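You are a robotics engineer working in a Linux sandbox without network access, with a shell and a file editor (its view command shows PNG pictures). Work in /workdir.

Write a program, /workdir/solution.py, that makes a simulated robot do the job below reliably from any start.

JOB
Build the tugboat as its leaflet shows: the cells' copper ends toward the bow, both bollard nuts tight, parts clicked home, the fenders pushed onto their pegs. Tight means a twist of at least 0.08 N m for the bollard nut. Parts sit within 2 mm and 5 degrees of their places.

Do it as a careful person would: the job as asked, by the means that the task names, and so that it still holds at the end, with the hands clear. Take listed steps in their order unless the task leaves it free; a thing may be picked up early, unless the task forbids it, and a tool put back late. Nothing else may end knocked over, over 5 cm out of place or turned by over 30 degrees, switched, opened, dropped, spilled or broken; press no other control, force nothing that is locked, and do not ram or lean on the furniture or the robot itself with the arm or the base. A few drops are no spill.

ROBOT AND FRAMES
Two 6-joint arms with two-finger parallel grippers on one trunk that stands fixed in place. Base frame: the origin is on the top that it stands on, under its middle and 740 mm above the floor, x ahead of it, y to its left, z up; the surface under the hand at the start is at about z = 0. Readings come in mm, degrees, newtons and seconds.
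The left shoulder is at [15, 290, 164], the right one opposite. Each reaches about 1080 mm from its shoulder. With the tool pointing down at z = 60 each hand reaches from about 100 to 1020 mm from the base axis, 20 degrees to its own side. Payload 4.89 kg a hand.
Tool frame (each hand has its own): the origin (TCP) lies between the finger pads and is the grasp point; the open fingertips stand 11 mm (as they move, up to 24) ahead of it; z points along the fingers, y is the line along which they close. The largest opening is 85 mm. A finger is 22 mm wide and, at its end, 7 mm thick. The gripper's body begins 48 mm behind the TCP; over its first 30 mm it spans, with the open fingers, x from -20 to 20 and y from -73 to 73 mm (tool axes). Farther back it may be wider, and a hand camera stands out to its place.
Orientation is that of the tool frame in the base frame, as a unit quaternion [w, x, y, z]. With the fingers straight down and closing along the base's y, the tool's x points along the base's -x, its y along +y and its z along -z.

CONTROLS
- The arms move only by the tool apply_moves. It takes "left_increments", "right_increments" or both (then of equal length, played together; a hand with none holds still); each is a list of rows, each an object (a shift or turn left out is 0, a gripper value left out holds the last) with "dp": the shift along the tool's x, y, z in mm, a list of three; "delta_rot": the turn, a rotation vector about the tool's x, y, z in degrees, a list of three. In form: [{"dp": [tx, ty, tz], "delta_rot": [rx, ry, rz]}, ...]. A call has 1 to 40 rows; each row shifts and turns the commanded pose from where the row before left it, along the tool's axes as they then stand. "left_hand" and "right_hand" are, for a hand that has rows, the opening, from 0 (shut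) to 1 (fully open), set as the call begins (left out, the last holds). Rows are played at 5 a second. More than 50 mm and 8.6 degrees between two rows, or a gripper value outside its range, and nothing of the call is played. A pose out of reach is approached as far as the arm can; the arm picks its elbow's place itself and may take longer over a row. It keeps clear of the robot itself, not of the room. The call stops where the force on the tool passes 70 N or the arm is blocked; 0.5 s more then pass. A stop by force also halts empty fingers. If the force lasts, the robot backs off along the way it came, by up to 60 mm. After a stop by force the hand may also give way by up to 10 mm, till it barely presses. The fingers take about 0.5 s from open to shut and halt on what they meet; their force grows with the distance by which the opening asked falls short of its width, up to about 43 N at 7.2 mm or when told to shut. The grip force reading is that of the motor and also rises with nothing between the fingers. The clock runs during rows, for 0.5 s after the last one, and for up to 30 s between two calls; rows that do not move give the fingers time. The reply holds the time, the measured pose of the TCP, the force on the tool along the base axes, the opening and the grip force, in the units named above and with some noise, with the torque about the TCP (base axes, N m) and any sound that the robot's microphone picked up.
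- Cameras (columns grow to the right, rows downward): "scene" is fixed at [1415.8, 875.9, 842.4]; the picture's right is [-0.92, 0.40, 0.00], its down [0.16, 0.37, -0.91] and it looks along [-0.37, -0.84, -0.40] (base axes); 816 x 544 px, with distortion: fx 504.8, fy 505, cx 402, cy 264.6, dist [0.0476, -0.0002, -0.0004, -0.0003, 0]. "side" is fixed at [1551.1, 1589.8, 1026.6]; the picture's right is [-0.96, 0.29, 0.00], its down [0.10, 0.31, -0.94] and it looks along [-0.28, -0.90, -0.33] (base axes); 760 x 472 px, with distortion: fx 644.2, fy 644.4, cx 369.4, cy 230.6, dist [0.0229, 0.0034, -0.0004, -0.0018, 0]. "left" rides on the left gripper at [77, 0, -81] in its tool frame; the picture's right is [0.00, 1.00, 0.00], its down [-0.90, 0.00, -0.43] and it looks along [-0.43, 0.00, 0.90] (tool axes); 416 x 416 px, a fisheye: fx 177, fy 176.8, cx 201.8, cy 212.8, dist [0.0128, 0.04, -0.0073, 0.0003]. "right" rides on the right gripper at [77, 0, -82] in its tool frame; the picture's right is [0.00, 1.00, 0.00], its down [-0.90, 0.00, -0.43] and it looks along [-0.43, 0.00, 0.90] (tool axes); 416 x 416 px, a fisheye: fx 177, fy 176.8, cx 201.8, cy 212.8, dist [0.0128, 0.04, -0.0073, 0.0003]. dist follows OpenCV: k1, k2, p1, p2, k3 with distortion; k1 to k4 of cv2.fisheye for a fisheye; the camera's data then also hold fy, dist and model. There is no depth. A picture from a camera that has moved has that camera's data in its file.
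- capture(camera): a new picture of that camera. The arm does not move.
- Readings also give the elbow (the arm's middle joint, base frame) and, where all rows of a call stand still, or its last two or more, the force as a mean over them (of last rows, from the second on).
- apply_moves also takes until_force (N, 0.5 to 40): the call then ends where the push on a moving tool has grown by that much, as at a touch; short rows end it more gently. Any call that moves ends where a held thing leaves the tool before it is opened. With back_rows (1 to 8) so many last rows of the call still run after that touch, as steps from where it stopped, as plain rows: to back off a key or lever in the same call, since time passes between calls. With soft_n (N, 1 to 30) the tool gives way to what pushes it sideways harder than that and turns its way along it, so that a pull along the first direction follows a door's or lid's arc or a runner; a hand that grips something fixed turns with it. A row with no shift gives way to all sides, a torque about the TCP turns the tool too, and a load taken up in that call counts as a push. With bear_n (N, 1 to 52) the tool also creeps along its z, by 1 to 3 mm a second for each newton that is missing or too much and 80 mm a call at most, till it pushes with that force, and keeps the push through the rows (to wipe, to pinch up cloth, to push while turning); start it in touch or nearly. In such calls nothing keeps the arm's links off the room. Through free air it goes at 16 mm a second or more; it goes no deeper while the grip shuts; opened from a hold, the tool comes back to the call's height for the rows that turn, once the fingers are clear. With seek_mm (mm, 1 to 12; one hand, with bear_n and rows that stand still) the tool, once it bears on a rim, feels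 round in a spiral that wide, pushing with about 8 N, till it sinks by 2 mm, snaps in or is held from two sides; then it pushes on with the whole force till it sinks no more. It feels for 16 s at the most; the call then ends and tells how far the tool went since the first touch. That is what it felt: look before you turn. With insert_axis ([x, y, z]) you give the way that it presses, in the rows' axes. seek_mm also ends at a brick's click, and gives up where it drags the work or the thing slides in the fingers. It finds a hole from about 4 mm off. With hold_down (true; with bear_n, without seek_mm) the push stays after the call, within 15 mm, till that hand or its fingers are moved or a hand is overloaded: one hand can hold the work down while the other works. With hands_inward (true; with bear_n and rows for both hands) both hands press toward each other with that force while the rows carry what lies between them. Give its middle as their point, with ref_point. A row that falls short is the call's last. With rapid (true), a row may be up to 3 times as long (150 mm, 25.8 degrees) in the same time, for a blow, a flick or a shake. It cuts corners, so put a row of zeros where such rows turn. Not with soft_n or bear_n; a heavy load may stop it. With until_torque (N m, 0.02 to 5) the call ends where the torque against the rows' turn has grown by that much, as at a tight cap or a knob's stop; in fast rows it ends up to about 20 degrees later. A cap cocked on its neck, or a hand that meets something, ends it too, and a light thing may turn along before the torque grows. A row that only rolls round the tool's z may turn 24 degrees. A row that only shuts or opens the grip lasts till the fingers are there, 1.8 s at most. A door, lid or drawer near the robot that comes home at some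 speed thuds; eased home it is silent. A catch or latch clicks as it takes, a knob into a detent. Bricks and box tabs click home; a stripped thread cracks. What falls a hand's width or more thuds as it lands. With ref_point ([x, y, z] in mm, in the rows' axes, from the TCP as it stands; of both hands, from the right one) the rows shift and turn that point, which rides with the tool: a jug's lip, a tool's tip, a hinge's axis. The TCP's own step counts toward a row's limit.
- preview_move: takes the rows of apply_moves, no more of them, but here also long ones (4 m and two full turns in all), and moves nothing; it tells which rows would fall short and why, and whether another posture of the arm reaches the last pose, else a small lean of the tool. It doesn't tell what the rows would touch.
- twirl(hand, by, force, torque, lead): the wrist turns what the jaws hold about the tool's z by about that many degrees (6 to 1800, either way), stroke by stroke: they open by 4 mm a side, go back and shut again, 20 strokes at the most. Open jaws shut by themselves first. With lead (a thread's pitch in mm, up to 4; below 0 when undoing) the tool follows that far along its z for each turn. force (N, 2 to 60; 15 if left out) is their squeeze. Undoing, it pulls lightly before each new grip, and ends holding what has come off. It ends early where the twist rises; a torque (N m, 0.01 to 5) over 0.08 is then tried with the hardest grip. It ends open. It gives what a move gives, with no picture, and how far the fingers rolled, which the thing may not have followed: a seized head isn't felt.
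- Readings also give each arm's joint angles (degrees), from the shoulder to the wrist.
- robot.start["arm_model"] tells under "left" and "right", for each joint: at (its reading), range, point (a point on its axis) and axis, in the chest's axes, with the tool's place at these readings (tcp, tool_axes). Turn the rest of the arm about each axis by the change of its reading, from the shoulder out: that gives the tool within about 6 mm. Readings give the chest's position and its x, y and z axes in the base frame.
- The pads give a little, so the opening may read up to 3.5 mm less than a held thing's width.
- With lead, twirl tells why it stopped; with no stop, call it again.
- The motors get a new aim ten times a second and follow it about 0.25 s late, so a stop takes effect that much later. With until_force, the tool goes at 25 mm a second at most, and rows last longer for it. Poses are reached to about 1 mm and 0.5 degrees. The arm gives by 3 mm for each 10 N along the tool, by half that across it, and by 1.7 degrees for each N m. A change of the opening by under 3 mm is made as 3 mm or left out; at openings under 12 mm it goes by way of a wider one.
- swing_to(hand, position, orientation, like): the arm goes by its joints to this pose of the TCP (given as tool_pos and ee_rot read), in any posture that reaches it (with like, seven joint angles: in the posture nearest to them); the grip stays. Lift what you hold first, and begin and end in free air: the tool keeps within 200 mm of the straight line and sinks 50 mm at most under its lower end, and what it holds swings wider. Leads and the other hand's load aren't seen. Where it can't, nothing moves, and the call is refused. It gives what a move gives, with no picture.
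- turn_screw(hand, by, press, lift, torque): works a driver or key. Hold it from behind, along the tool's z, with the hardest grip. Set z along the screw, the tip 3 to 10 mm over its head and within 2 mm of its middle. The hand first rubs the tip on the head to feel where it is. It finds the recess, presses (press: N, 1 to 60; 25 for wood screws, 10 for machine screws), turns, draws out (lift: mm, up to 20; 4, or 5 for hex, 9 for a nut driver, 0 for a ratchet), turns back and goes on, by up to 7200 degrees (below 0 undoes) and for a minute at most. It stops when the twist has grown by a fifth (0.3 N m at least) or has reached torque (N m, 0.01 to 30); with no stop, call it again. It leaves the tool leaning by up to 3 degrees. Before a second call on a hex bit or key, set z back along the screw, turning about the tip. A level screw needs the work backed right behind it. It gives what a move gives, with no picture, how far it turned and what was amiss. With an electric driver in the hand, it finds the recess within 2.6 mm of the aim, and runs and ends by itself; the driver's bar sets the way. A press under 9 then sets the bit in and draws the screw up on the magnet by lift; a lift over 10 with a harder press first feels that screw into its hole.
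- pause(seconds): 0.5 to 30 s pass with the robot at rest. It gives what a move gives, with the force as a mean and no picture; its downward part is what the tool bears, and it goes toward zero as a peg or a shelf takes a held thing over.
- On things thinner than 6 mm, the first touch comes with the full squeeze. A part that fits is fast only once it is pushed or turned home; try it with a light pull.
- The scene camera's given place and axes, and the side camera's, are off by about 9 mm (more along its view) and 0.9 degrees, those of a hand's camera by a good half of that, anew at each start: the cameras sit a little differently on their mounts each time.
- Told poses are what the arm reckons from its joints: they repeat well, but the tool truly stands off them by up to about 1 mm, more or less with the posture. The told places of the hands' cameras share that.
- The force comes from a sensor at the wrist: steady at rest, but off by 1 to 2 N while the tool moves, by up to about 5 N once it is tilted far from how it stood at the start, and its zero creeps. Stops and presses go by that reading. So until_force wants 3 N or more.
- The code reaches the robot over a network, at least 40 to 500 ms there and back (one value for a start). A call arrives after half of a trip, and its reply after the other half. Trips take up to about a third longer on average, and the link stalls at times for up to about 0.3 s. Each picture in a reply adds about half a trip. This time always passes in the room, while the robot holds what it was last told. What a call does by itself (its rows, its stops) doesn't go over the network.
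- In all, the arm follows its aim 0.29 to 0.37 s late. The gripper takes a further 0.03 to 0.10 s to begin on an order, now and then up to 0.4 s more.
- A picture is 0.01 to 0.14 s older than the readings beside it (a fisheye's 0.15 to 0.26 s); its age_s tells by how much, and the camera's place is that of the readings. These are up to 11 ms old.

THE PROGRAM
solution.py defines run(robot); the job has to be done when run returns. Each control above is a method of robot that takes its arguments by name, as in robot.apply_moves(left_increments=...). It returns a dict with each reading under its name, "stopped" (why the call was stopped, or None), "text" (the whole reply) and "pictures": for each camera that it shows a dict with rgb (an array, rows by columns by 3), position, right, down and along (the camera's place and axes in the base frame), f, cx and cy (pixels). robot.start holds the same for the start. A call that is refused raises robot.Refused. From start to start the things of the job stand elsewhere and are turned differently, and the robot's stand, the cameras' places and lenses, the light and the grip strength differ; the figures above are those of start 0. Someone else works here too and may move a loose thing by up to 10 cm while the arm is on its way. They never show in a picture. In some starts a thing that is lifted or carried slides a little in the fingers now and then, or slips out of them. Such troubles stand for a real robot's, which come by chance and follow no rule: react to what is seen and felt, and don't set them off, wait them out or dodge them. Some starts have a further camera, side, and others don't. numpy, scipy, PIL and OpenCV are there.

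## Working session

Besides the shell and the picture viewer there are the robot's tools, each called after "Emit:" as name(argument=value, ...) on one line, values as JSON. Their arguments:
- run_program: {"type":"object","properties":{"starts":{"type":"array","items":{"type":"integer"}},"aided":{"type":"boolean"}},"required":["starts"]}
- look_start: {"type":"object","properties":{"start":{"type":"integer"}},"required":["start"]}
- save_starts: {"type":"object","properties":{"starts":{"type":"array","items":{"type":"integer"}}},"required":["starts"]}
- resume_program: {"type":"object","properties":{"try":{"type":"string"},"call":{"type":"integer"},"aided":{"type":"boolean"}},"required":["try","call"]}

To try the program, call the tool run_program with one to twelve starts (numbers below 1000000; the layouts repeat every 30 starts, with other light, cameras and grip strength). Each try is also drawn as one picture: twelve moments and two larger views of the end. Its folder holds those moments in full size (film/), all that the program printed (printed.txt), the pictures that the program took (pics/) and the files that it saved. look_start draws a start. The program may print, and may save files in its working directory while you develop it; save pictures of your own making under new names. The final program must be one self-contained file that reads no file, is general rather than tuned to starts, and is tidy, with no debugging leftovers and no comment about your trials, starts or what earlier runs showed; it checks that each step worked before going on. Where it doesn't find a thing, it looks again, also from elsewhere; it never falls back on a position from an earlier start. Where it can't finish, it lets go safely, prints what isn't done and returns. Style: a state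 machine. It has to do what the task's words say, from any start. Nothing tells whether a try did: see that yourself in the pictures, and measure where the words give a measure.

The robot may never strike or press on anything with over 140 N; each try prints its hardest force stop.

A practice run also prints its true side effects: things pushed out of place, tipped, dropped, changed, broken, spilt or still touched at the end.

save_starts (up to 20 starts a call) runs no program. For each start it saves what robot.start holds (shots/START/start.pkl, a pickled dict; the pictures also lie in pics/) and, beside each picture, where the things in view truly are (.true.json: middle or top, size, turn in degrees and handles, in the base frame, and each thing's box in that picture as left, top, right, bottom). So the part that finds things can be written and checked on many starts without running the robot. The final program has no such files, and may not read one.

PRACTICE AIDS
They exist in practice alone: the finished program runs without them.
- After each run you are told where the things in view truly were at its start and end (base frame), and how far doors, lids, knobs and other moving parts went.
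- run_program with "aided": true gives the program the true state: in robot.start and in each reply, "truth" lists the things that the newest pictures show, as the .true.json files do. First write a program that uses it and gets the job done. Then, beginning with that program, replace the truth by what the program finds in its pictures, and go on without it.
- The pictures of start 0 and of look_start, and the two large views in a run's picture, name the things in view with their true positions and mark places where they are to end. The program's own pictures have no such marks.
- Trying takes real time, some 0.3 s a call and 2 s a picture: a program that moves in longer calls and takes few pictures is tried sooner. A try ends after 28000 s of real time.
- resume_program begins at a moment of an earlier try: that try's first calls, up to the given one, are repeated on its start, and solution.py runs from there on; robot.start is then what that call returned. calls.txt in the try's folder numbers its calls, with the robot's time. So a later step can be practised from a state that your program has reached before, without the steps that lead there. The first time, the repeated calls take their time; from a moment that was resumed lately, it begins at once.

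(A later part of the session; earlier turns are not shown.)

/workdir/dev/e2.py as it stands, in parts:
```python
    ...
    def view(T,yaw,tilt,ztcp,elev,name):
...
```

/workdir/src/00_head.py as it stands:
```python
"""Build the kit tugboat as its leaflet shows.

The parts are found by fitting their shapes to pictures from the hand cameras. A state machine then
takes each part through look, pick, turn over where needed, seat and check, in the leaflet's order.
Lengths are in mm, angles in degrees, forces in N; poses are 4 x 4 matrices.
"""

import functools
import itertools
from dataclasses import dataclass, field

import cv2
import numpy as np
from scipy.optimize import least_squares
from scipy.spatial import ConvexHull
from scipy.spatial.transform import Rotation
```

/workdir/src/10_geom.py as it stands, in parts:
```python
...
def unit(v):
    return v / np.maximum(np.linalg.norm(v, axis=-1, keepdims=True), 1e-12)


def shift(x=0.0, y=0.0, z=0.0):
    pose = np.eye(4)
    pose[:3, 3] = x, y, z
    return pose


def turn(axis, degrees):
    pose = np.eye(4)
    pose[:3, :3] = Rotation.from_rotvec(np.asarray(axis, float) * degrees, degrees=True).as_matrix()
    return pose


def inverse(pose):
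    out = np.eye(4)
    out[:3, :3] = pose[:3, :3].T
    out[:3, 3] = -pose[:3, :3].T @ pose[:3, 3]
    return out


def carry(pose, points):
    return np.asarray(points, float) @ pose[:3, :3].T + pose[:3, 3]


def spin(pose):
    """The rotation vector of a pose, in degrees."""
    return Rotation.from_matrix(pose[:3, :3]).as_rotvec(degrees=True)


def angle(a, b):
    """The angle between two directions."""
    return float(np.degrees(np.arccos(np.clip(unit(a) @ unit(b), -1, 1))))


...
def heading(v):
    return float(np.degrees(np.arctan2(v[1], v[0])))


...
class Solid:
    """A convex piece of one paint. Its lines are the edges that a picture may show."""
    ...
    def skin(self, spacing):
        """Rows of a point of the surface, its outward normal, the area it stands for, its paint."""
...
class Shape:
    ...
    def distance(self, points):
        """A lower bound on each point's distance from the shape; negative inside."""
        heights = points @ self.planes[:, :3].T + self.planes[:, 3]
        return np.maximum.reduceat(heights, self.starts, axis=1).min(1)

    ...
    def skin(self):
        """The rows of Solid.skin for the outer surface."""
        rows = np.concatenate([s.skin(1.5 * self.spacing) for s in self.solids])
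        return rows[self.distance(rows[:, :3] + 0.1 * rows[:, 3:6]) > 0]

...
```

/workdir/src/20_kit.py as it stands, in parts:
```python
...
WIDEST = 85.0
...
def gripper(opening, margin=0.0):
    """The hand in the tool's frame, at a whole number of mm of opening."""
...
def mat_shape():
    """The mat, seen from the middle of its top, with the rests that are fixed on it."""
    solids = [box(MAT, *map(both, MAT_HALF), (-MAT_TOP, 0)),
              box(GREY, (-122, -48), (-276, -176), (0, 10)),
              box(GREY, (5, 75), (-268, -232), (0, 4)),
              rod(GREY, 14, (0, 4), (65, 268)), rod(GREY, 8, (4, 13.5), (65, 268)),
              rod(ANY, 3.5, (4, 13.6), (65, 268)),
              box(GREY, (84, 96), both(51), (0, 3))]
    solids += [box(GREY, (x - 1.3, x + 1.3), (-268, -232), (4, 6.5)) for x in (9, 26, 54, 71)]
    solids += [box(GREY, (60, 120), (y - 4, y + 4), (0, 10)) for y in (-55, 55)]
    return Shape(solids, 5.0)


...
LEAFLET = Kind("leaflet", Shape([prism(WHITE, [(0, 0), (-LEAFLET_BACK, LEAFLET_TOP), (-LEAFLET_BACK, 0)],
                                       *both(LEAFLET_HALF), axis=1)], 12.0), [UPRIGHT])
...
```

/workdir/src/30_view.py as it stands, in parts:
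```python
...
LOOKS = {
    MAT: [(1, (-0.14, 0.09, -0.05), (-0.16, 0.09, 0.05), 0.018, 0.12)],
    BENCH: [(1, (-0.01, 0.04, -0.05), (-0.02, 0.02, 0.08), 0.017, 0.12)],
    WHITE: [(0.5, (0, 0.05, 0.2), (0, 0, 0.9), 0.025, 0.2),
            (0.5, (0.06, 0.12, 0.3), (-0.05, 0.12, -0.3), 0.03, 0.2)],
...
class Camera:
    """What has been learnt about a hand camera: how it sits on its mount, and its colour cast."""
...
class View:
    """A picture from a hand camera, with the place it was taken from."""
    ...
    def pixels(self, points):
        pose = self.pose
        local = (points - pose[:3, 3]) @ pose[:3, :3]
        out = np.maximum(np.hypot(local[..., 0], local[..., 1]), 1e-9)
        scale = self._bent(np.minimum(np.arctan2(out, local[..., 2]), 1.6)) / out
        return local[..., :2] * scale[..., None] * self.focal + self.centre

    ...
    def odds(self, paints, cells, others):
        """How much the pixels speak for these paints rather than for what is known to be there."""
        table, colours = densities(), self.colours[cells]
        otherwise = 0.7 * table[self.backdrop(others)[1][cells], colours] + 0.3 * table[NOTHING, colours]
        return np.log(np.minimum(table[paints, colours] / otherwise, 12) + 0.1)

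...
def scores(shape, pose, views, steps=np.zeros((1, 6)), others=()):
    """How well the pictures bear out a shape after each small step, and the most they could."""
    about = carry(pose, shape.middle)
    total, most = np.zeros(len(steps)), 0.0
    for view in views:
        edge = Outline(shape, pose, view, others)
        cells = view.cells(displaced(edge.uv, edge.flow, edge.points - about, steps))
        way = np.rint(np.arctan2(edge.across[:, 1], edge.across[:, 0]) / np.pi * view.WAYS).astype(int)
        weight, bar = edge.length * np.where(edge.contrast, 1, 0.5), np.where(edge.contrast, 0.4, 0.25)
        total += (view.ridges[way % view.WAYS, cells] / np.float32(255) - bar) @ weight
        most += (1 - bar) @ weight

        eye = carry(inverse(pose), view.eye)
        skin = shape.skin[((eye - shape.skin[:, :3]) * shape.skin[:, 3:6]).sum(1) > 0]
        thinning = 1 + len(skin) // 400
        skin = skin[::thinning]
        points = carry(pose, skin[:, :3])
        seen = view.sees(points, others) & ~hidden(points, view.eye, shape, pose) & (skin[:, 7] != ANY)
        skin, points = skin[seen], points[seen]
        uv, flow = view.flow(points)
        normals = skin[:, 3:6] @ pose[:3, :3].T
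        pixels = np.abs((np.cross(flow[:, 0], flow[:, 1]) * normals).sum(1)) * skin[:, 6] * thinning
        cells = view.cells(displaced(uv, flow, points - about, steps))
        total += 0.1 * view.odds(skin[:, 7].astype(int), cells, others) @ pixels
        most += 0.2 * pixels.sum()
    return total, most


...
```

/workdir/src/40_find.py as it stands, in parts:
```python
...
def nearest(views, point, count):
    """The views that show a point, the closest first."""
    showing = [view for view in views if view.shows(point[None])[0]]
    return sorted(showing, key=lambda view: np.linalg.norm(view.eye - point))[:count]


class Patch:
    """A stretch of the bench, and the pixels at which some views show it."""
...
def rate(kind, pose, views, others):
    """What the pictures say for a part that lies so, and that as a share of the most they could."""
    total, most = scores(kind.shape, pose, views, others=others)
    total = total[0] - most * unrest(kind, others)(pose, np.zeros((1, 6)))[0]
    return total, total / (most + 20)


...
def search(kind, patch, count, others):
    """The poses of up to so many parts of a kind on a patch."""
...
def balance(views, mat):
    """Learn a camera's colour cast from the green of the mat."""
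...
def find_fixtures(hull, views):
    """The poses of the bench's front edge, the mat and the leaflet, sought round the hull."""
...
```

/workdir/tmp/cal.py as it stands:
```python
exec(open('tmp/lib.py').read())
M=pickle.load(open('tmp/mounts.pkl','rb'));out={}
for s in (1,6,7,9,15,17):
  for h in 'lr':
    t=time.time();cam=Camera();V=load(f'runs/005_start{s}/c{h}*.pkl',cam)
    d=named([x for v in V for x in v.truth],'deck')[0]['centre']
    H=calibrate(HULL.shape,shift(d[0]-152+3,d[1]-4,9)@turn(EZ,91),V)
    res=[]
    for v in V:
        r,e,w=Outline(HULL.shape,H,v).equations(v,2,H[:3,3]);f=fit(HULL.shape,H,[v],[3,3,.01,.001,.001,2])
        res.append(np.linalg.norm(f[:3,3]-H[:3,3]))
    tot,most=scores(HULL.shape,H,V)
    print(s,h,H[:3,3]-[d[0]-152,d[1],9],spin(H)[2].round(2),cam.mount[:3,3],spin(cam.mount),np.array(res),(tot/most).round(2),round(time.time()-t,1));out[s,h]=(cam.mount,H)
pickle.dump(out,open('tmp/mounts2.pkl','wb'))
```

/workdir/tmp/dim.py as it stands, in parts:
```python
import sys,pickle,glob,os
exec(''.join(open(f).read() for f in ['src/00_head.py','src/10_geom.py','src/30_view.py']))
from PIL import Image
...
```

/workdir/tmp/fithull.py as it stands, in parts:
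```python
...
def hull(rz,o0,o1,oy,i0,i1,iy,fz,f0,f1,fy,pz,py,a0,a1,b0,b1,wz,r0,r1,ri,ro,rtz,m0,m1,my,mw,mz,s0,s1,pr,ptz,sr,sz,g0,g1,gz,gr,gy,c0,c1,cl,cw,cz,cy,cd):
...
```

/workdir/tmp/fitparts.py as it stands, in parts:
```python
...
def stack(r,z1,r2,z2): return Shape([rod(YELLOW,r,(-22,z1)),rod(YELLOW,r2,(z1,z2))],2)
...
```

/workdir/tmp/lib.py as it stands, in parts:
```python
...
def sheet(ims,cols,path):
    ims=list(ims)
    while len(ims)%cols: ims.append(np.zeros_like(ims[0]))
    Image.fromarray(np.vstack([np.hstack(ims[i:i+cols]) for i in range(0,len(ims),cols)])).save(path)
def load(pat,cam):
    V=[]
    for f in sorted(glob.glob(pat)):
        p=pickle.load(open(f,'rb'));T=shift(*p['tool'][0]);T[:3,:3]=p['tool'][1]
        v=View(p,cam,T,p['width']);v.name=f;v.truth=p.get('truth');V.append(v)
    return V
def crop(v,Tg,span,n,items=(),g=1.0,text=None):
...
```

View /workdir/tmp/a.png

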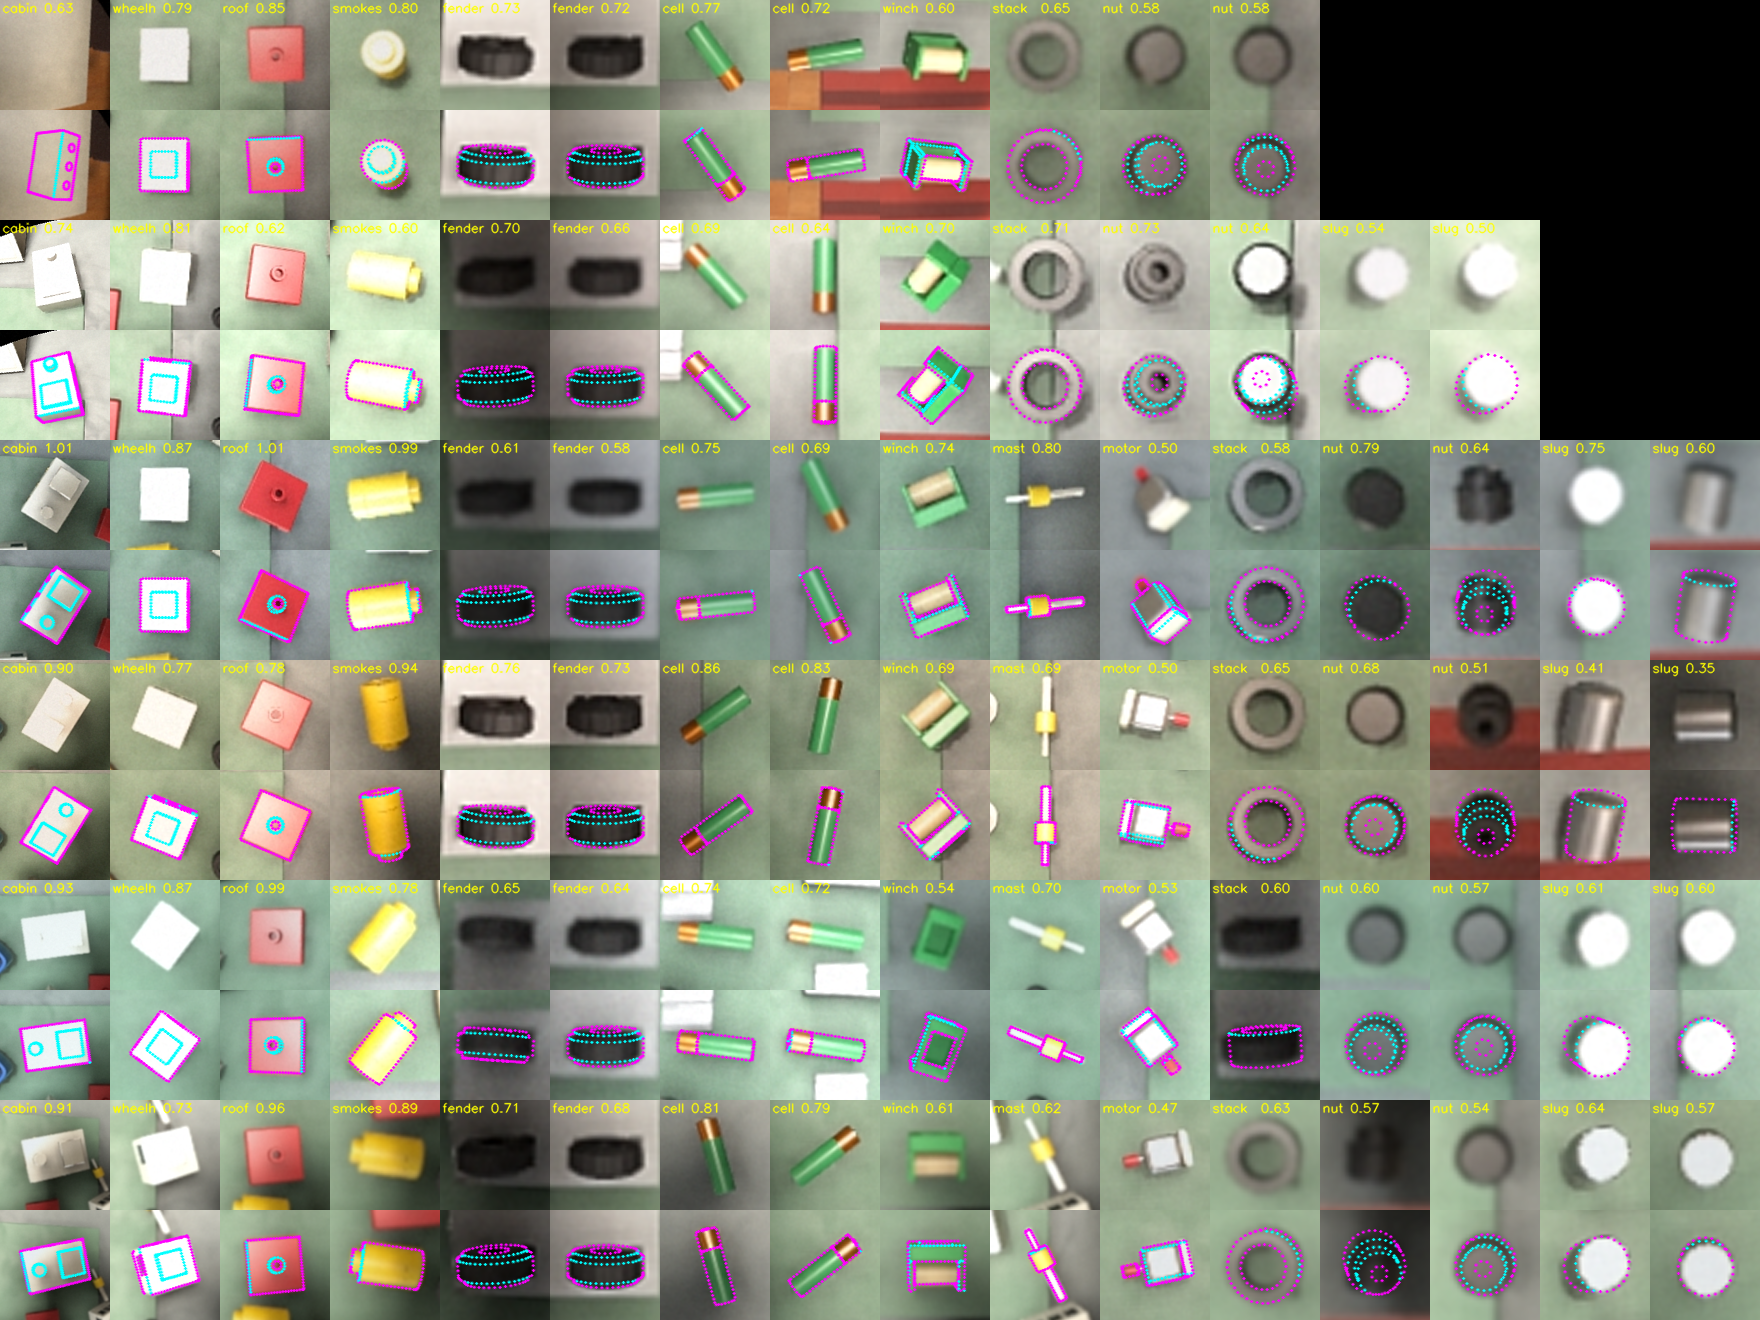

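```bash
cd /workdir
python - <<'E'
import pickle,numpy as np
s=pickle.load(open('shots/0/start.pkl','rb'))
print(s['arm_model']['right'])
P=np.array([[*pickle.load(open(f'shots/{i}/start.pkl','rb'))['left_tool_pos'],*pickle.load(open(f'shots/{i}/start.pkl','rb'))['right_tool_pos'],*pickle.load(open(f'shots/{i}/start.pkl','rb'))['chest position']] for i in range(30)])
print(P.min(0),P.max(0)); print(np.round(P[np.argsort(P[:,3])[:8],:6]))
print([list(pickle.load(open(f'shots/{i}/start.pkl','rb'))['right_ee_rot']) for i in range(0,30,5)])
print(s['pictures']['left'].keys())
E
cat runs/006_start5/printed.txt | cut -c1-260 | head -24
```

```text
{'at': [-6.07, -14.1, 0.0, 112.71, 98.57, 89.97, -6.05], 'range': [[-170.0, 170.0], [-95.0, 112.0], [0.0, 0.0], [2.0, 164.0], [-66.0, 273.0], [-170.0, 170.0], [-175.0, 175.0]], 'point': [[60.0, -420.0, 0.0], [74.6, -282.8, 0.0], [74.6, -282.8, 0.0], [-42.2, -402.1, 412.2], [343.2, -443.1, 353.6], [356.6, -316.8, 353.6], [456.0, -327.3, 253.5]], 'axis': [[0.0, 0.0, 1.0], [0.1057, 0.9944, 0.0], [0.0, 0.0, 0.0], [0.1057, 0.9944, 0.0], [-0.1057, -0.9944, 0.0], [-0.9944, 0.1057, 0.0007], [-0.0006, 0.0005, -1.0]], 'slides': [False, False, False, False, False, False, False], 'tcp': [455.9, -327.2, 111.5], 'tool_axes': [[-1.0, 0.0003, 0.0006], [0.0003, 1.0, 0.0005], [-0.0006, 0.0005, -1.0]]}
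[ 3.882e+02  1.900e+00  2.534e+02  2.772e+02 -5.126e+02  2.335e+02
 -2.000e-01 -2.000e-01  1.638e+02] [ 6.433e+02  2.755e+02  3.620e+02  6.683e+02 -2.000e+02  3.583e+02
  2.000e-01  2.000e-01  1.643e+02]
[[ 561.   19.  308.  277. -272.  319.]
 [ 643.  100.  276.  313. -229.  234.]
 [ 560.   28.  355.  329. -342.  350.]
 [ 558.   58.  351.  341. -330.  322.]
 [ 544.  138.  257.  386. -276.  352.]
 [ 561.   23.  269.  399. -395.  301.]
 [ 561.   26.  304.  401. -392.  346.]
 [ 556.   76.  305.  406. -246.  310.]]
[[0.0, 0.0, 1.0, 0.0], [0.001, 0.0, 1.0, 0.0], [0.001, 0.0, 1.0, 0.001], [0.0, -0.001, 1.0, 0.0], [0.0, 0.0, 1.0, 0.0], [0.002, 0.001, 1.0, 0.001]]
dict_keys(['position', 'right', 'down', 'along', 'f', 'cx', 'cy', 'fy', 'dist', 'model', 'age_s', 'rgb'])
gripped slug0 | t 11.7 p [657.0, -156.2, 43.4] F [-0.4, -0.5, 0.3] T [0.05, -0.04, 0.01] w 19.6 g 57.1 stop None {}
lifted | t 13.5 p [656.6, -156.1, 190.3] F [-0.5, -0.2, -0.8] T [0.01, -0.07, 0.0] w 19.6 g 57.0 stop None {}
above; goal [458.3  55.7  50.3] | t 20.0 p [458.8, 55.1, 64.2] F [-0.1, 0.0, 0.0] T [-0.02, 0.01, 0.0] w 19.6 g 56.4 stop None {}
touch  err [ 0.1 -0.1 10.5] 0.27 | t 21.6 p [458.4, 55.6, 56.8] F [-0.3, -0.9, -0.2] T [0.12, -0.02, 0.0] w 19.6 g 57.1 stop stopped in row 5 (right hand): the force on the tool changed by as much as was asked; the commanded pose now lies on the row's line, as
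bear [ 0.6  0.1 -1.3] | t 23.9 p [458.9, 55.8, 49.0] F [-4.6, -2.2, 23.5] T [0.06, 0.08, 0.01] w 19.6 g 57.0 stop None {}
still [ 0.8  0.1 -1.3] | t 25.2 p [459.1, 55.8, 49.0] F [-3.8, -1.9, 22.4] T [0.11, 0.04, 0.0] w 19.6 g 56.3 stop None {}
open [ 0.8  0.1 -1.2] | t 27.7 p [459.1, 55.8, 49.1] F [-0.4, -0.3, -0.2] T [0.03, -0.07, 0.01] w 28.4 g 0.0 stop None {}
   truth slug [([66.0, -1.0, 17.0], 78.0, 0), ([-312.0, -164.0, 11.0], 171.0, 0)]
gripped slug1 | t 40.2 p [622.3, -322.6, 43.4] F [-1.0, -0.2, 0.3] T [0.04, -0.13, 0.01] w 19.6 g 56.8 stop None {}
lifted | t 42.1 p [621.7, -321.4, 189.6] F [-0.2, -0.1, -0.8] T [0.01, -0.01, -0.01] w 19.6 g 56.9 stop None {}
above; goal [458.3  23.7  50.3] | t 48.7 p [458.1, 23.9, 64.8] F [0.0, -0.6, -0.6] T [0.09, 0.0, 0.01] w 19.6 g 57.0 stop None {}
touch  err [ 0.3  0.  10.2] 0.28 | t 50.5 p [458.6, 23.7, 56.5] F [-0.9, -0.6, -0.7] T [0.08, -0.12, -0.01] w 19.6 g 56.5 stop stopped in row 5 (right hand): the force on the tool changed by as much as was asked; the commanded pose now lies on the row's line, 
bear [ 0.6  0.1 -1.1] | t 52.8 p [458.9, 23.8, 49.2] F [-4.5, -4.2, 23.9] T [-0.05, 0.18, 0.02] w 19.6 g 57.3 stop None {}
still [ 0.8  0.2 -1.2] | t 54.1 p [459.1, 23.9, 49.1] F [-4.3, -3.8, 23.7] T [-0.05, 0.12, 0.02] w 19.6 g 56.9 stop None {}
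open [ 0.7  0.1 -1.1] | t 56.4 p [459.0, 23.8, 49.2] F [-0.3, -0.6, 0.2] T [0.07, -0.02, 0.01] w 28.4 g 0.1 stop None {}
   truth slug [([66.0, -2.0, 17.0], 77.0, 0), ([35.0, -1.0, 17.0], 171.0, 0)]
gripped cell0 | t 69.1 p [681.2, -338.0, 33.3] F [-8.3, 5.6, 33.1] T [0.11, 0.23, 0.05] w 11.6 g 57.0 stop None {}
move  err [  0.1  -0.2 -92.4] 0.64 | t 70.2 p [681.1, -340.2, 97.6] F [-0.5, 0.0, 0.2] T [0.0, -0.05, -0.01] w 0.0 g 45.7 stop stopped in row 3 (right hand): the held thing left the tool; the commanded pose is now the measured one {'stopped in row 3 (right han
lifted | t 70.2 p [681.1, -340.2, 97.6] F [-0.5, 0.0, 0.2] T [0.0, -0.05, -0.01] w 0.0 g 45.7 stop stopped in row 3 (right hand): the held thing left the tool; the commanded pose is now the measured one {'stopped in row 3 (right hand)': 'the held thing left th
above; goal [443.3 -28.3  49.5] | t 77.0 p [443.2, -28.8, 64.0] F [0.0, 0.2, 0.8] T [-0.05, 0.01, 0.0] w 0.0 g 46.0 stop None {}
touch  err [-0.7  0.8 -0.1] 0.41 | t 79.2 p [442.6, -27.5, 45.4] F [0.3, -0.1, 0.2] T [0.0, 0.05, 0.01] w 0.0 g 46.0 stop None {}
bear [-0.4  0.8 -4.9] | t 81.5 p [442.9, -27.5, 44.6] F [-6.3, -4.1, 23.4] T [-0.12, 0.08, 0.02] w 0.0 g 46.4 stop None {}
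still [-0.4  0.8 -4.9] | t 82.7 p [442.9, -27.5, 44.6] F [-5.8, -3.5, 23.5] T [-0.17, 0.12, -0.01] w 0.0 g 46.8 stop None {}
open [-0.3  0.8 -4.6] | t 84.8 p [443.0, -27.5, 44.9] F [0.3, -0.7, 0.9] T [0.02, 0.02, 0.0] w 20.0 g 0.4 stop None {}
```

```bash
cd /workdir && cat > tmp/a.py <<'E'
exec(open('tmp/lib.py').read())
m=np.load('tmp/m13.npy');cam=Camera(shift(*m[:3])@turn(m[3:],1));V=load('runs/004_start13/*.pkl',cam)
mat=shift(520.7,-10.5,9.8);ims=[]
for c,span in((carry(mat,(-85,-226,12)),140),(carry(mat,(65,268,8)),60)):
  for v in nearest(V,c,4): ims.append(crop(v,c,span,380,[(WORKMAT.shape,mat)],g=0.8))
sheet(ims,4,'tmp/a.png')
E
python tmp/a.py
```

```text
(no output)
```

View /workdir/tmp/a.png

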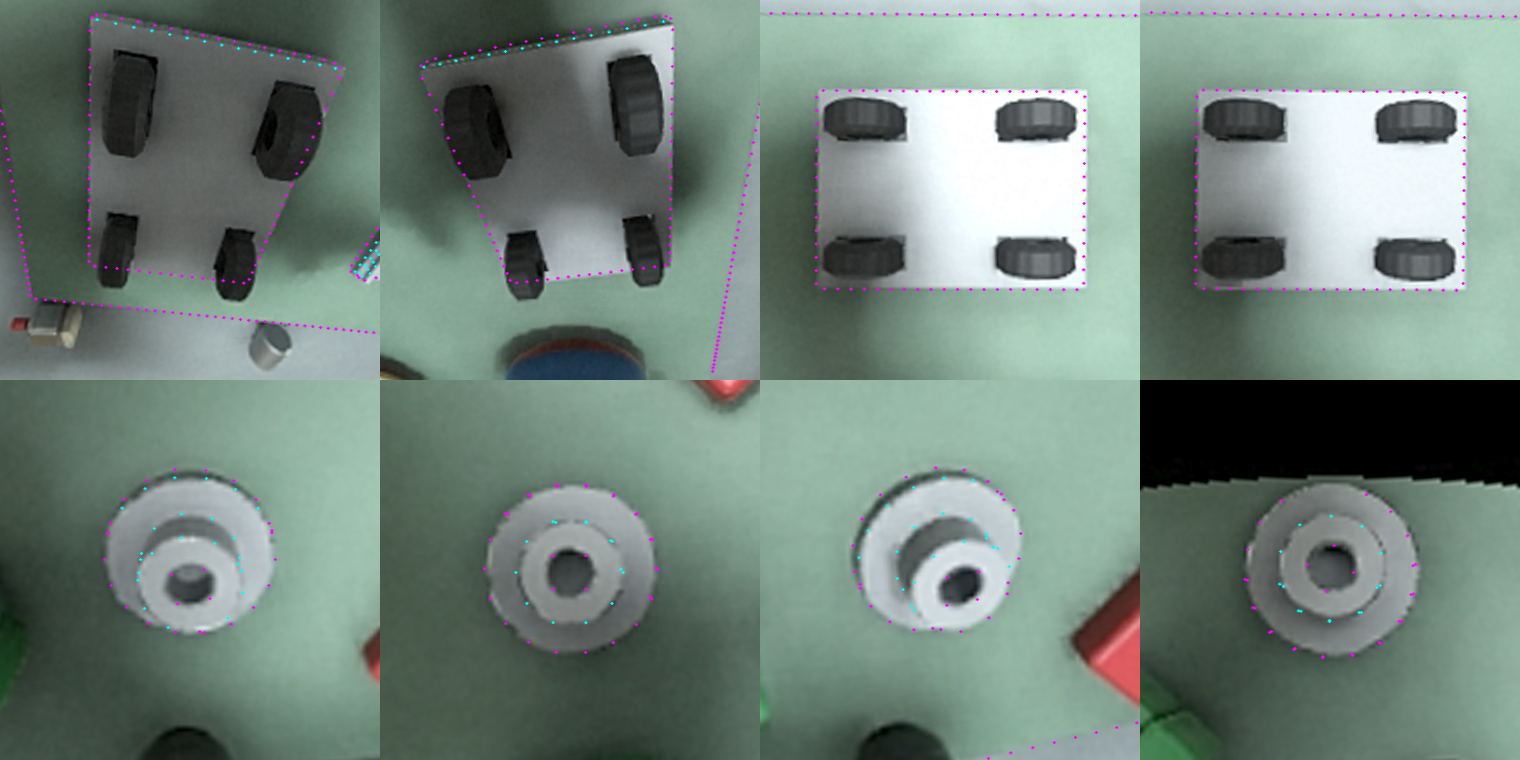

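```bash
cd /workdir && python - <<'E'
s=open('src/20_kit.py').read()
s=s.replace('''              box(GREY, (-122, -48), (-276, -176), (0, 10)),
''','''              box(GREY, (-122, -48), (-276, -176), (0, 4)),
''')
s=s.replace('''    solids += [box(GREY, (x - 1.3,''','''    solids += [box(GREY, x, (-276, -176), (4, 10)) for x in ((-122, -115.5), (-102.5, -67.5), (-54.5, -48))]
    solids += [Solid(GREY, box(GREY, (-122, -48), y, (4, 10)).corners)
               for y in ((-276, -270.5), (-241.5, -210.5), (-181.5, -176))]
    solids += [box(GREY, (x - 1.3,''')
open('src/20_kit.py','w').write(s)

s=open('src/30_view.py').read()
s=s.replace('''    MAT: [(1, (-0.14, 0.09, -0.05), (-0.16, 0.09, 0.05), 0.018, 0.12)],
    BENCH: [(1, (-0.01, 0.04, -0.05), (-0.02, 0.02, 0.08), 0.017, 0.12)],
''','''    MAT: [(0.85, (-0.14, 0.09, -0.05), (-0.16, 0.09, 0.05), 0.018, 0.12),
          (0.15, (-0.09, 0.16, -0.1), (-0.2, 0.08, -0.3), 0.03, 0.25)],
    BENCH: [(0.7, (-0.01, 0.04, -0.05), (-0.02, 0.02, 0.08), 0.017, 0.12),
            (0.3, (-0.02, 0, -0.05), (0.08, 0.17, 0), 0.025, 0.18)],
''')
s=s.replace('''        total += 0.1 * view.odds(skin[:, 7].astype(int), cells, others) @ pixels
        most += 0.2 * pixels.sum()
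''','''        pixels *= min(0.1, 0.3 * edge.length.sum() / (pixels.sum() + 1))
        total += view.odds(skin[:, 7].astype(int), cells, others) @ pixels
        most += 2 * pixels.sum()
''')
open('src/30_view.py','w').write(s)
E
cat > src/50_arm.py <<'E'

# ---------------------------------------------------------------------------------------------
# The arms
# ---------------------------------------------------------------------------------------------

UPPER_ARM, FOREARM, WRIST_LINK, WRIST_BACK, SIDESTEP = 425.0, 392.0, 100.0, 242.0, 134.0
DOWN = turn(EY, 180)
HAND_BALLS = np.array([(0, 0, -190, 42), (0, 0, -150, 42), (0, 0, -110, 45), (75, 0, -102, 28),
                       (-40, 0, -100, 27), (0, 40, -75, 36), (0, -40, -75, 36), (0, 0, -10, 40)], float)


class Trouble(Exception):
    """A step did not go as it should."""


def raised(pose, by):
    return shift(z=by) @ pose


def stance(point, yaw, tilt=0.0, seen_at=(0, 0, 0)):
    """A pose of the tool that has a point at a place of its own frame. Tilt lowers the camera."""
    return shift(*point) @ turn(EZ, yaw) @ turn(EY, -tilt) @ DOWN @ shift(*-np.array(seen_at, float))


def slant(tool):
    return angle(tool[:3, 2], -EZ)


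def gap(shape, pose, others, limit):
    """How far a placed shape is from other (shape, pose) pairs, if that is under the limit."""
    least, corners = limit, carry(pose, shape.corners)
    low, high = corners.min(0) - limit, corners.max(0) + limit
    for other, place in others:
        theirs = carry(place, other.corners)
        if (theirs.min(0) < high).all() and (theirs.max(0) > low).all():
            points = carry(inverse(pose) @ place, other.cloud)
            near = ((points > shape.corners.min(0) - limit) & (points < shape.corners.max(0) + limit)).all(1)
            least = min(least, shape.distance(points[near]).min(initial=limit))
            near = ((corners > theirs.min(0) - limit) & (corners < theirs.max(0) + limit)).all(1)
            least = min(least, other.distance(carry(inverse(place), corners[near])).min(initial=limit))
    return least


class Hand:
    """One arm with its gripper and camera, and its latest readings."""

    def __init__(self, name, side, start):
        self.name, self.side, self.camera = name, side, Camera()
        self.base = np.add(start["arm_model"][name]["point"][0], start["chest position"])
        self.load = None
        self.read(start)

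    def read(self, reply):
        w, *xyz = reply[f"{self.name}_ee_rot"]
        self.pose = shift(*reply[f"{self.name}_tool_pos"])
        self.pose[:3, :3] = Rotation.from_quat([*xyz, w]).as_matrix()
        self.opening = reply[f"{self.name}_grip_width"]
        self.force = np.array(reply[f"{self.name}_contact_force"])

    def posture(self, tool):
        """The wrist's roll and balls that cover the arm at a pose, or None where it can't get."""
        wrist = tool[:3, 3] - WRIST_BACK * tool[:3, 2] - self.base
        if np.hypot(*wrist[:2]) < 2 * SIDESTEP:
            return None
        swing = np.arctan2(wrist[1], wrist[0]) + self.side * np.arcsin(SIDESTEP / np.hypot(*wrist[:2]))
        ahead, left = np.array([np.cos(swing), np.sin(swing), 0]), np.array([-np.sin(swing), np.cos(swing), 0])
        link = np.cross(tool[:3, 2], left)
        knuckle = wrist - WRIST_LINK * unit(link)
        reach = np.hypot(knuckle @ ahead, knuckle[2])
        if np.linalg.norm(link) < 0.45 or not 200 < reach < UPPER_ARM + FOREARM - 20:
            return None
        lift = np.arctan2(knuckle[2], knuckle @ ahead) + np.arccos(
            (reach ** 2 + UPPER_ARM ** 2 - FOREARM ** 2) / (2 * reach * UPPER_ARM))
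        elbow, inward = UPPER_ARM * (np.cos(lift) * ahead + np.sin(lift) * EZ), -self.side * SIDESTEP * left
        limbs = ((inward + 0.12 * elbow, inward + elbow, 50, 16), (inward + elbow, elbow, 58, 3),
                 (elbow, knuckle - inward, 40, 10), (knuckle - inward, knuckle, 45, 3), (knuckle, wrist, 45, 3))
        balls = [np.linspace([*(self.base + a), r], [*(self.base + b), r], n) for a, b, r, n in limbs]
        balls.append(np.column_stack([carry(tool, HAND_BALLS[:, :3]), HAND_BALLS[:, 3]]))
        return heading([-tool[:3, 0] @ link, -tool[:3, 1] @ link]), np.concatenate(balls)

    def line(self, start, goal, step, turning=8.0):
        """Poses on the straight way between two, rolled the way that the wrist's range allows."""
        swing = unit(np.cross(start[:3, 2], goal[:3, 2])) * angle(start[:3, 2], goal[:3, 2])
        twist = spin(inverse(turn(swing, 1) @ start) @ goal)[2]

        def at(share):
            pose = turn(swing, share) @ start @ turn(EZ, twist * share)
            pose[:3, 3] = start[:3, 3] + share * (goal - start)[:3, 3]
            return pose

        rolls = [posture[0] for posture in map(self.posture, map(at, np.linspace(0, 1, 5))) if posture]
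        if rolls:
            twist -= np.unwrap(rolls, period=360)[-1] - rolls[-1]
        count = max(np.linalg.norm((goal - start)[:3, 3]) / step, np.hypot(np.linalg.norm(swing), twist) / turning)
        return [at(share) for share in np.linspace(0, 1, int(count) + 2)[1:]]


class Body:
    """The robot's moves, and the room that they need."""

    def __init__(self, robot):
        self.robot = robot
        self.left, self.right = Hand("left", 1, robot.start), Hand("right", -1, robot.start)
        self.hands = self.left, self.right
        self.sounds = []

    def other(self, hand):
        return self.right if hand is self.left else self.left

    def note(self, reply):
        for hand in self.hands:
            hand.read(reply)
        if reply.get("heard"):
            self.sounds.append(reply["heard"])
        return reply["stopped"]

    def play(self, hand, path, opening=None, **options):
        """Lead a hand through poses. Returns why it was stopped, or None."""
        steps = [inverse(a) @ b for a, b in zip([hand.pose] + path, path)]
        rows = [{"dp": np.round(s[:3, 3], 4).tolist(), "delta_rot": np.round(spin(s), 4).tolist()} for s in steps]
        if opening is not None:
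            options[f"{hand.name}_hand"] = float(np.clip(opening / WIDEST, 0, 1))
        for first in range(0, len(rows), 40):
            options[f"{hand.name}_increments"] = rows[first:first + 40]
            stopped = self.note(self.robot.apply_moves(**options))
            if stopped:
                return stopped
        return None

    def still(self, hand, rows=1, opening=None, **options):
        return self.play(hand, [hand.pose] * rows, opening, **options)

    def go(self, hand, path, opening=None):
        stopped = self.play(hand, path + path[-1:], opening)
        if stopped or np.linalg.norm((hand.pose - path[-1])[:3, 3]) > 20:
            raise Trouble(stopped or f"the {hand.name} hand fell short")

    def settle(self, hand, goal, within=0.3):
        """Get to a nearby pose as exactly as the arm can."""
        for _ in range(4):
            if np.linalg.norm((hand.pose - goal)[:3, 3]) < within and abs(spin(inverse(goal) @ hand.pose)).max() < 0.4:
                break
            self.go(hand, hand.line(hand.pose, goal, 15))

    def feel(self, hand, goal, force=4.0):
        """Go slowly toward a pose. Returns whether something was met on the way."""
        return bool(self.play(hand, hand.line(hand.pose, goal, 4, 2), until_force=force))

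    def snap(self, hand):
        picture = self.robot.capture(camera=hand.name)["pictures"][hand.name]
        return View(picture, hand.camera, hand.pose, hand.opening)

    def arm_room(self, hand, tool, leaflet, beside=None, roll=165):
        """How far the arm keeps from the leaflet and from the other arm; negative where it can't get."""
        posture = hand.posture(tool)
        if posture is None or abs(posture[0]) > roll:
            return -np.inf
        balls, other = posture[1], self.other(hand)
        theirs = other.posture(other.pose if beside is None else beside)
        room = np.inf if theirs is None else (cdist(balls[:, :3], theirs[1][:, :3])
                                              - balls[:, 3:] - theirs[1][:, 3]).min()
        if leaflet is not None:
            points = carry(leaflet, LEAFLET.shape.cloud)
            room = min(room, (cdist(balls[:, :3], points) - balls[:, 3:]).min())
        return room
E
sed -i 's/^from scipy.spatial.transform import Rotation/from scipy.spatial.distance import cdist\nfrom scipy.spatial.transform import Rotation/' src/00_head.py
cat > tmp/a.py <<'E'
exec(open('tmp/lib.py').read())
for i in (0,3,9):
  st=pickle.load(open(f'shots/{i}/start.pkl','rb'))
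  for n,sd in(('left',1),('right',-1)):
    h=Hand(n,sd,st);r,b=h.posture(h.pose);print(r,st[n+'_joint angles'][-1],b[18],st[n+'_elbow'],h.posture(h.pose@turn(EZ,30))[0])
t=time.time();[h.posture(h.pose) for _ in range(100)];print(time.time()-t)
p=h.line(stance((458,-80,100),-130),stance((458,-80,100),170),40);print([round(h.posture(x)[0]) for x in p])
print(stance((0,0,0),0,30))
E
python tmp/a.py
```

```text
19.063158217999415 19.1 [128.84 396.26 582.62  58.  ] [127.0, 389.9, 583.0] -10.936841782000581
6.035306167533316 -6.0 [ -43.19 -409.19  576.04   58.  ] [-41.9, -401.9, 576.1] -23.964693832466683
21.307600698899346 21.3 [145.57 386.52 578.96  58.  ] [143.1, 379.9, 579.1] -8.69239930110065
4.054903826272005 -4.1 [  18.69 -417.09  586.98   58.  ] [19.1, -410.0, 587.0] -25.945096173727993
26.256204300693344 26.3 [182.44 359.5  566.57  58.  ] [179.0, 353.1, 567.0] -3.7437956993066517
19.11829126563359 -19.1 [-110.   -361.17  549.14   58.  ] [-108.0, -355.1, 549.0] -10.88170873436641
0.016254425048828125
[-164, -172, -179, 173, 165, 157, 149, 141, 133, 125, 117, 109, 101, 93, 85, 78, 70, 62, 54, 46, 38, 30, 22, 14, 6, -2, -10, -18, -25, -33, -41, -49, -57, -65, -73, -81, -89, -97, -105, -113, -121, -129, -136, -144, -152, -160, -168, -176, 176, 168, 160, 152, 144]
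[[-0.87  0.    0.5   0.  ]
 [ 0.    1.    0.    0.  ]
 [-0.5   0.   -0.87  0.  ]
 [ 0.    0.    0.    1.  ]]
```

```bash
cd /workdir && sed -i 's/twist -= np.unwrap/twist += np.unwrap/' src/50_arm.py && cat > src/60_shop.py <<'E'

# ---------------------------------------------------------------------------------------------
# What is known to be on the bench, and getting about over it
# ---------------------------------------------------------------------------------------------

CRUISE = 62.0


@dataclass(eq=False)
class Thing:
    kind: Kind
    pose: np.ndarray

    @property
    def placed(self):
        return self.kind.shape, self.pose

    @property
    def middle(self):
        return carry(self.pose, self.kind.shape.middle)


class Shop(Body):
    """The robot among the things that it has seen."""

    def __init__(self, robot):
        super().__init__(robot)
        self.boat = None
        self.fixtures = {}
        self.loose = []

    def others(self, *without):
        things = [self.boat, *self.fixtures.values(), *self.loose]
        return [thing.placed for thing in things if thing and thing not in without]

    def arm_gap(self, hand, tool, **options):
        leaflet = self.fixtures.get(LEAFLET)
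        return self.arm_room(hand, tool, leaflet and leaflet.pose, **options)

    def travel(self, hand, goal, opening=None):
        """Go up, across and down to a pose, no higher than the things on the way ask for."""
        shapes = [(gripper(round(hand.opening if opening is None else opening)), np.eye(4))]
        shapes += [hand.load.placed] if hand.load else []
        far = np.linalg.norm((goal - hand.pose)[:2, 3]) > 70
        step, others = 30 if hand.load else 45, self.others()
        allowed = min(8.0, *(self.arm_gap(hand, tool, roll=180) - 5 for tool in (hand.pose, goal)))

        def clear(tool):
            return self.arm_gap(hand, tool, roll=174) > allowed and all(
                gap(shape, tool @ place, others, 14) > 12
                and carry(tool @ place, shape.corners)[:, 2].min() > far * CRUISE for shape, place in shapes)

        for level in np.arange(max(hand.pose[2, 3], goal[2, 3]), 400, 15):
            up, over = (raised(pose, level - pose[2, 3]) for pose in (hand.pose, goal))
            if clear(up) and clear(over) and all(map(clear, hand.line(up, over, 30))):
                if level > hand.pose[2, 3] + 1:
                    self.go(hand, hand.line(hand.pose, up, step))
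                across = hand.line(hand.pose, over, step)
                down = hand.line(over, goal, step) if level > goal[2, 3] + 1 else []
                return self.go(hand, across + [over] * bool(down) + down, opening)
        raise Trouble(f"no free way for the {hand.name} hand")

    def park(self, hand):
        """Take a hand out of the way, to its own side."""
        home = stance((480, hand.side * 520, 250), 0)
        if np.linalg.norm((hand.pose - home)[:3, 3]) > 30:
            self.travel(hand, home)

    def can_look(self, hand, tool):
        return self.arm_gap(hand, tool) > 12 and gap(gripper(WIDEST), tool, self.others(), 14) > 12

    def look(self, hand, tools):
        """Pictures from those of some poses that there is room for."""
        self.park(self.other(hand))
        views = []
        for tool in tools:
            if self.can_look(hand, tool):
                self.travel(hand, tool, WIDEST)
                views.append(self.snap(hand))
        return views
E
cat > src/80_states.py <<'E'

# ---------------------------------------------------------------------------------------------
# The state machine
# ---------------------------------------------------------------------------------------------


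class Builder(Shop):
    """Each state is a method that does one step, checks it and returns the next state."""

    def wake(self):
        for hand in self.hands:
            self.go(hand, hand.line(hand.pose, raised(hand.pose, max(330 - hand.pose[2, 3], 1)), 45))
        for hand in sorted(self.hands, key=lambda hand: -hand.side * hand.pose[1, 3]):
            self.travel(hand, stance((540, hand.side * 230, 330), 0), WIDEST)
        return self.find_hull

    def find_hull(self):
        for hand, x, y in itertools.product(self.hands, (540, 640), (0,)):
            self.travel(self.other(hand), stance((500, -hand.side * 480, 330), 0))
            views = []
            for place, tilt in (((x, hand.side * 120, 260), 0), ((x - 40, hand.side * 40, 280), -25),
                                ((x - 40, hand.side * 200, 280), -25)):
                self.travel(hand, stance(place, 0, tilt))
                views.append(self.snap(hand))
            for pose in search(HULL, Patch(views, (500, 0), (250, 400), []), 1, []):
                self.boat = Thing(HULL, shift(*pose[:2, 3], MAT_TOP) @ turn(EZ, heading(pose[:2, 0])))
                balance(views, shift(62) @ shift(*self.boat.pose[:3, 3]))
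                self.note_fixtures(views)
                self.wide = views
                return self.calibrate
        raise Trouble("the hull is nowhere to be seen")

    def note_fixtures(self, views):
        found = find_fixtures(self.boat.pose, views)[1:]
        self.fixtures = {kind: Thing(kind, pose) for kind, (_, pose) in zip((WORKMAT, BENCHTOP, LEAFLET), found)}

    def calibrate(self):
        """Learn how each camera sits on its hand, from views all round the hull."""
        hulls = []
        for hand in self.hands:
            point = self.boat.pose[:3, 3] + 30 * EZ
            views = self.look(hand, [stance(point, -hand.side * yaw, tilt, seen_at) for yaw, tilt, seen_at in (
                (-80, 0, (30, 0, 85)), (0, 20, (10, 30, 95)), (0, -25, (60, -40, 105)), (90, 0, (0, 0, 80)),
                (80, 10, (80, 40, 95)), (130, -20, (20, -30, 90)), (170, 15, (60, 0, 110)))])
            if len(views) < 4:
                raise Trouble("there is no room to look at the hull")
            balance(views, self.fixtures[WORKMAT].pose)
            self.boat.pose = calibrate(HULL.shape, self.boat.pose, views)
            if rate(HULL, self.boat.pose, views, [])[1] < 0.5:
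                raise Trouble("the views of the hull do not agree")
            self.wide += self.look(hand, [stance((480, self.boat.pose[1, 3] + hand.side * 170, 250), 0, -35)])
        self.wide = self.wide[:1] + self.wide[3:]
        self.note_fixtures(self.wide)
        return self.survey

    def survey(self):
        """Look the whole bench over for the parts that are not yet known."""
        x, y = self.fixtures[WORKMAT].pose[:2, 3]
        views = []
        for hand in sorted(self.hands, key=lambda hand: abs(hand.pose[1, 3])):
            places = [(x + dx * way, y + hand.side * dy, 130) for dy, way in ((100, 1), (240, -1), (380, 1))
                      for dx in (-130, 0, 130)]
            views += self.look(hand, [raised(stance(np.add(place, (100, 0, 0)), 0), 0) for place in places])
        self.views = views
        return None


def run(robot):
    builder = Builder(robot)
    state = builder.wake
    while state:
        print(state.__name__)
        state = state()
E
cat > dev/hook.py <<'E'

import pickle, time
_snap = Body.snap
_n = [0]
def _s(self, hand):
    r = self.robot.capture(camera=hand.name); p = r["pictures"][hand.name]
    q = dict(p); q['tool'] = (hand.pose[:3, 3], hand.pose[:3, :3]); q['width'] = hand.opening; q['truth'] = r.get('truth')
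    import inspect
    tag = [f.function for f in inspect.stack() if f.function in vars(Builder)][-1:]
    q['state'] = dict(boat=self.boat and self.boat.pose, fix={k.name: t.pose for k, t in self.fixtures.items()}, loose=[(t.kind.name, t.pose) for t in self.loose],
                      mount=hand.camera.mount, cast=hand.camera.cast, load=hand.load and (hand.load.kind.name, hand.load.pose), seated=[(t.kind.name, t.pose) for t in getattr(self, 'seated', [])])
    pickle.dump(q, open(f'v{_n[0]:03d}_{hand.name[0]}_{"".join(tag)}.pkl', 'wb')); _n[0] += 1
    v = View(p, hand.camera, hand.pose, hand.opening); v.truth = q['truth']; return v
Body.snap = _s
E
cat > mk.sh <<'E'
#!/bin/bash
cd /workdir; cat src/*.py "$@" > solution.py; python -m pyflakes solution.py 2>/dev/null; python -c "import ast;ast.parse(open('solution.py').read())"
E
chmod +x mk.sh; ./mk.sh dev/hook.py; (for i in $(seq 1 40); do sleep 10; ps -eo rss,pcpu,cmd --sort=-rss | head -4 | cut -c1-120; echo; done > tmp/ps.log 2>&1 &)
```

```text
(no output)
```

Emit:
run_program(starts=[0,15], aided=true)

```text
start 0: the program ran to its end; ended at 140 s after 83 calls; force stops 0; side effects: none; picture: runs/008_start0/film.png
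truly, at the start (base frame, mm): ballast slug middle [587.0, -413.0, 20.0], turned -73.0 degrees; ballast slug middle [619.0, -281.0, 20.0], turned 131.0 degrees; tugboat deck middle [610.0, -110.0, 26.0], turned 90.0 degrees; tire fender middle [459.0, -366.0, 27.0], turned 90.0 degrees; tire fender middle [459.0, -306.0, 27.0], turned 90.0 degrees; tire fender middle [411.0, -366.0, 27.0], turned 90.0 degrees; tire fender middle [411.0, -306.0, 27.0], turned 90.0 degrees; boat motor middle [650.0, -426.0, 17.0], turned 90.0 degrees; green cell middle [508.0, -263.0, 16.0], turned 1.0 degrees; green cell middle [531.0, -410.0, 16.0], turned 170.0 degrees; bollard nut middle [601.0, 41.0, 18.0], turned 68.0 degrees; bollard nut middle [635.0, 184.0, 18.0], turned -92.0 degrees; tugboat cabin middle [419.0, 134.0, 29.0], turned -162.0 degrees; tow winch middle [633.0, 89.0, 19.0], turned -78.0 degrees; wheelhouse middle [508.0, 62.0, 26.0], turned 90.0 degrees; smokestack middle [432.0, 266.0, 13.0], turned -83.0 degrees
truly, at the end (base frame, mm): ballast slug middle [587.0, -413.0, 20.0], turned -73.0 degrees; ballast slug middle [619.0, -281.0, 20.0], turned 131.0 degrees; tugboat deck middle [610.0, -110.0, 26.0], turned 90.0 degrees; tire fender middle [459.0, -366.0, 27.0], turned 90.0 degrees; tire fender middle [459.0, -306.0, 27.0], turned 90.0 degrees; tire fender middle [411.0, -366.0, 27.0], turned 90.0 degrees; tire fender middle [411.0, -306.0, 27.0], turned 90.0 degrees; boat motor middle [650.0, -426.0, 17.0], turned 90.0 degrees; green cell middle [508.0, -263.0, 16.0], turned 1.0 degrees; green cell middle [531.0, -410.0, 16.0], turned 170.0 degrees; bollard nut middle [601.0, 41.0, 18.0], turned 68.0 degrees; bollard nut middle [635.0, 184.0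, 18.0], turned -92.0 degrees; tugboat cabin middle [419.0, 134.0, 29.0], turned -162.0 degrees; tow winch middle [633.0, 89.0, 19.0], turned -78.0 degrees; wheelhouse middle [508.0, 62.0, 26.0], turned 90.0 degrees; smokestack middle [432.0, 266.0, 13.0], turned -83.0 degrees
wake
find_hull
calibrate
survey

start 15: the program ran to its end; ended at 119 s after 79 calls; force stops 0; side effects: tug leaflet is still touched; picture: runs/008_start15/film.png
truly, at the start (base frame, mm): ballast slug middle [600.0, -322.0, 20.0], turned 90.0 degrees; ballast slug middle [588.0, -369.0, 20.0], turned -49.0 degrees; tugboat deck middle [560.0, -60.0, 26.0], turned 90.0 degrees; tire fender middle [409.0, -316.0, 27.0], turned 90.0 degrees; tire fender middle [409.0, -256.0, 27.0], turned 90.0 degrees; tire fender middle [361.0, -316.0, 27.0], turned 90.0 degrees; tire fender middle [361.0, -256.0, 27.0], turned 90.0 degrees; boat motor middle [502.0, -376.0, 17.0], turned -142.0 degrees; green cell middle [557.0, -289.0, 16.0], turned -96.0 degrees; green cell middle [458.0, -322.0, 16.0], turned -99.0 degrees; bollard nut middle [490.0, 249.0, 18.0], turned 17.0 degrees; bollard nut middle [607.0, 100.0, 18.0], turned -161.0 degrees; tugboat cabin middle [375.0, 118.0, 29.0], turned 98.0 degrees; tow winch middle [607.0, 286.0, 13.0], turned 72.0 degrees; wheelhouse middle [480.0, 112.0, 26.0], turned -126.0 degrees; smokestack middle [598.0, -212.0, 22.0], turned 162.0 degrees
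truly, at the end (base frame, mm): ballast slug middle [600.0, -322.0, 20.0], turned 90.0 degrees; ballast slug middle [588.0, -369.0, 20.0], turned -49.0 degrees; tugboat deck middle [560.0, -60.0, 26.0], turned 90.0 degrees; tire fender middle [409.0, -316.0, 27.0], turned 90.0 degrees; tire fender middle [409.0, -256.0, 27.0], turned 90.0 degrees; tire fender middle [361.0, -316.0, 27.0], turned 90.0 degrees; tire fender middle [361.0, -256.0, 27.0], turned 90.0 degrees; boat motor middle [503.0, -376.0, 17.0], turned -142.0 degrees; green cell middle [555.0, -289.0, 16.0], turned -96.0 degrees; green cell middle [456.0, -322.0, 16.0], turned -99.0 degrees; bollard nut middle [490.0, 249.0, 18.0], turned 17.0 degrees; bollard nut middle [607.0, 100.0, 18.0], turned -161.0 degrees; tugboat cabin middle [375.0, 118.0, 29.0], turned 98.0 degrees; tow winch middle [607.0, 286.0, 13.0], turned 72.0 degrees; wheelhouse middle [480.0, 112.0, 26.0], turned -126.0 degrees; smokestack middle [597.0, -214.0, 22.0], turned -128.0 degrees
wake
find_hull
calibrate
survey
```

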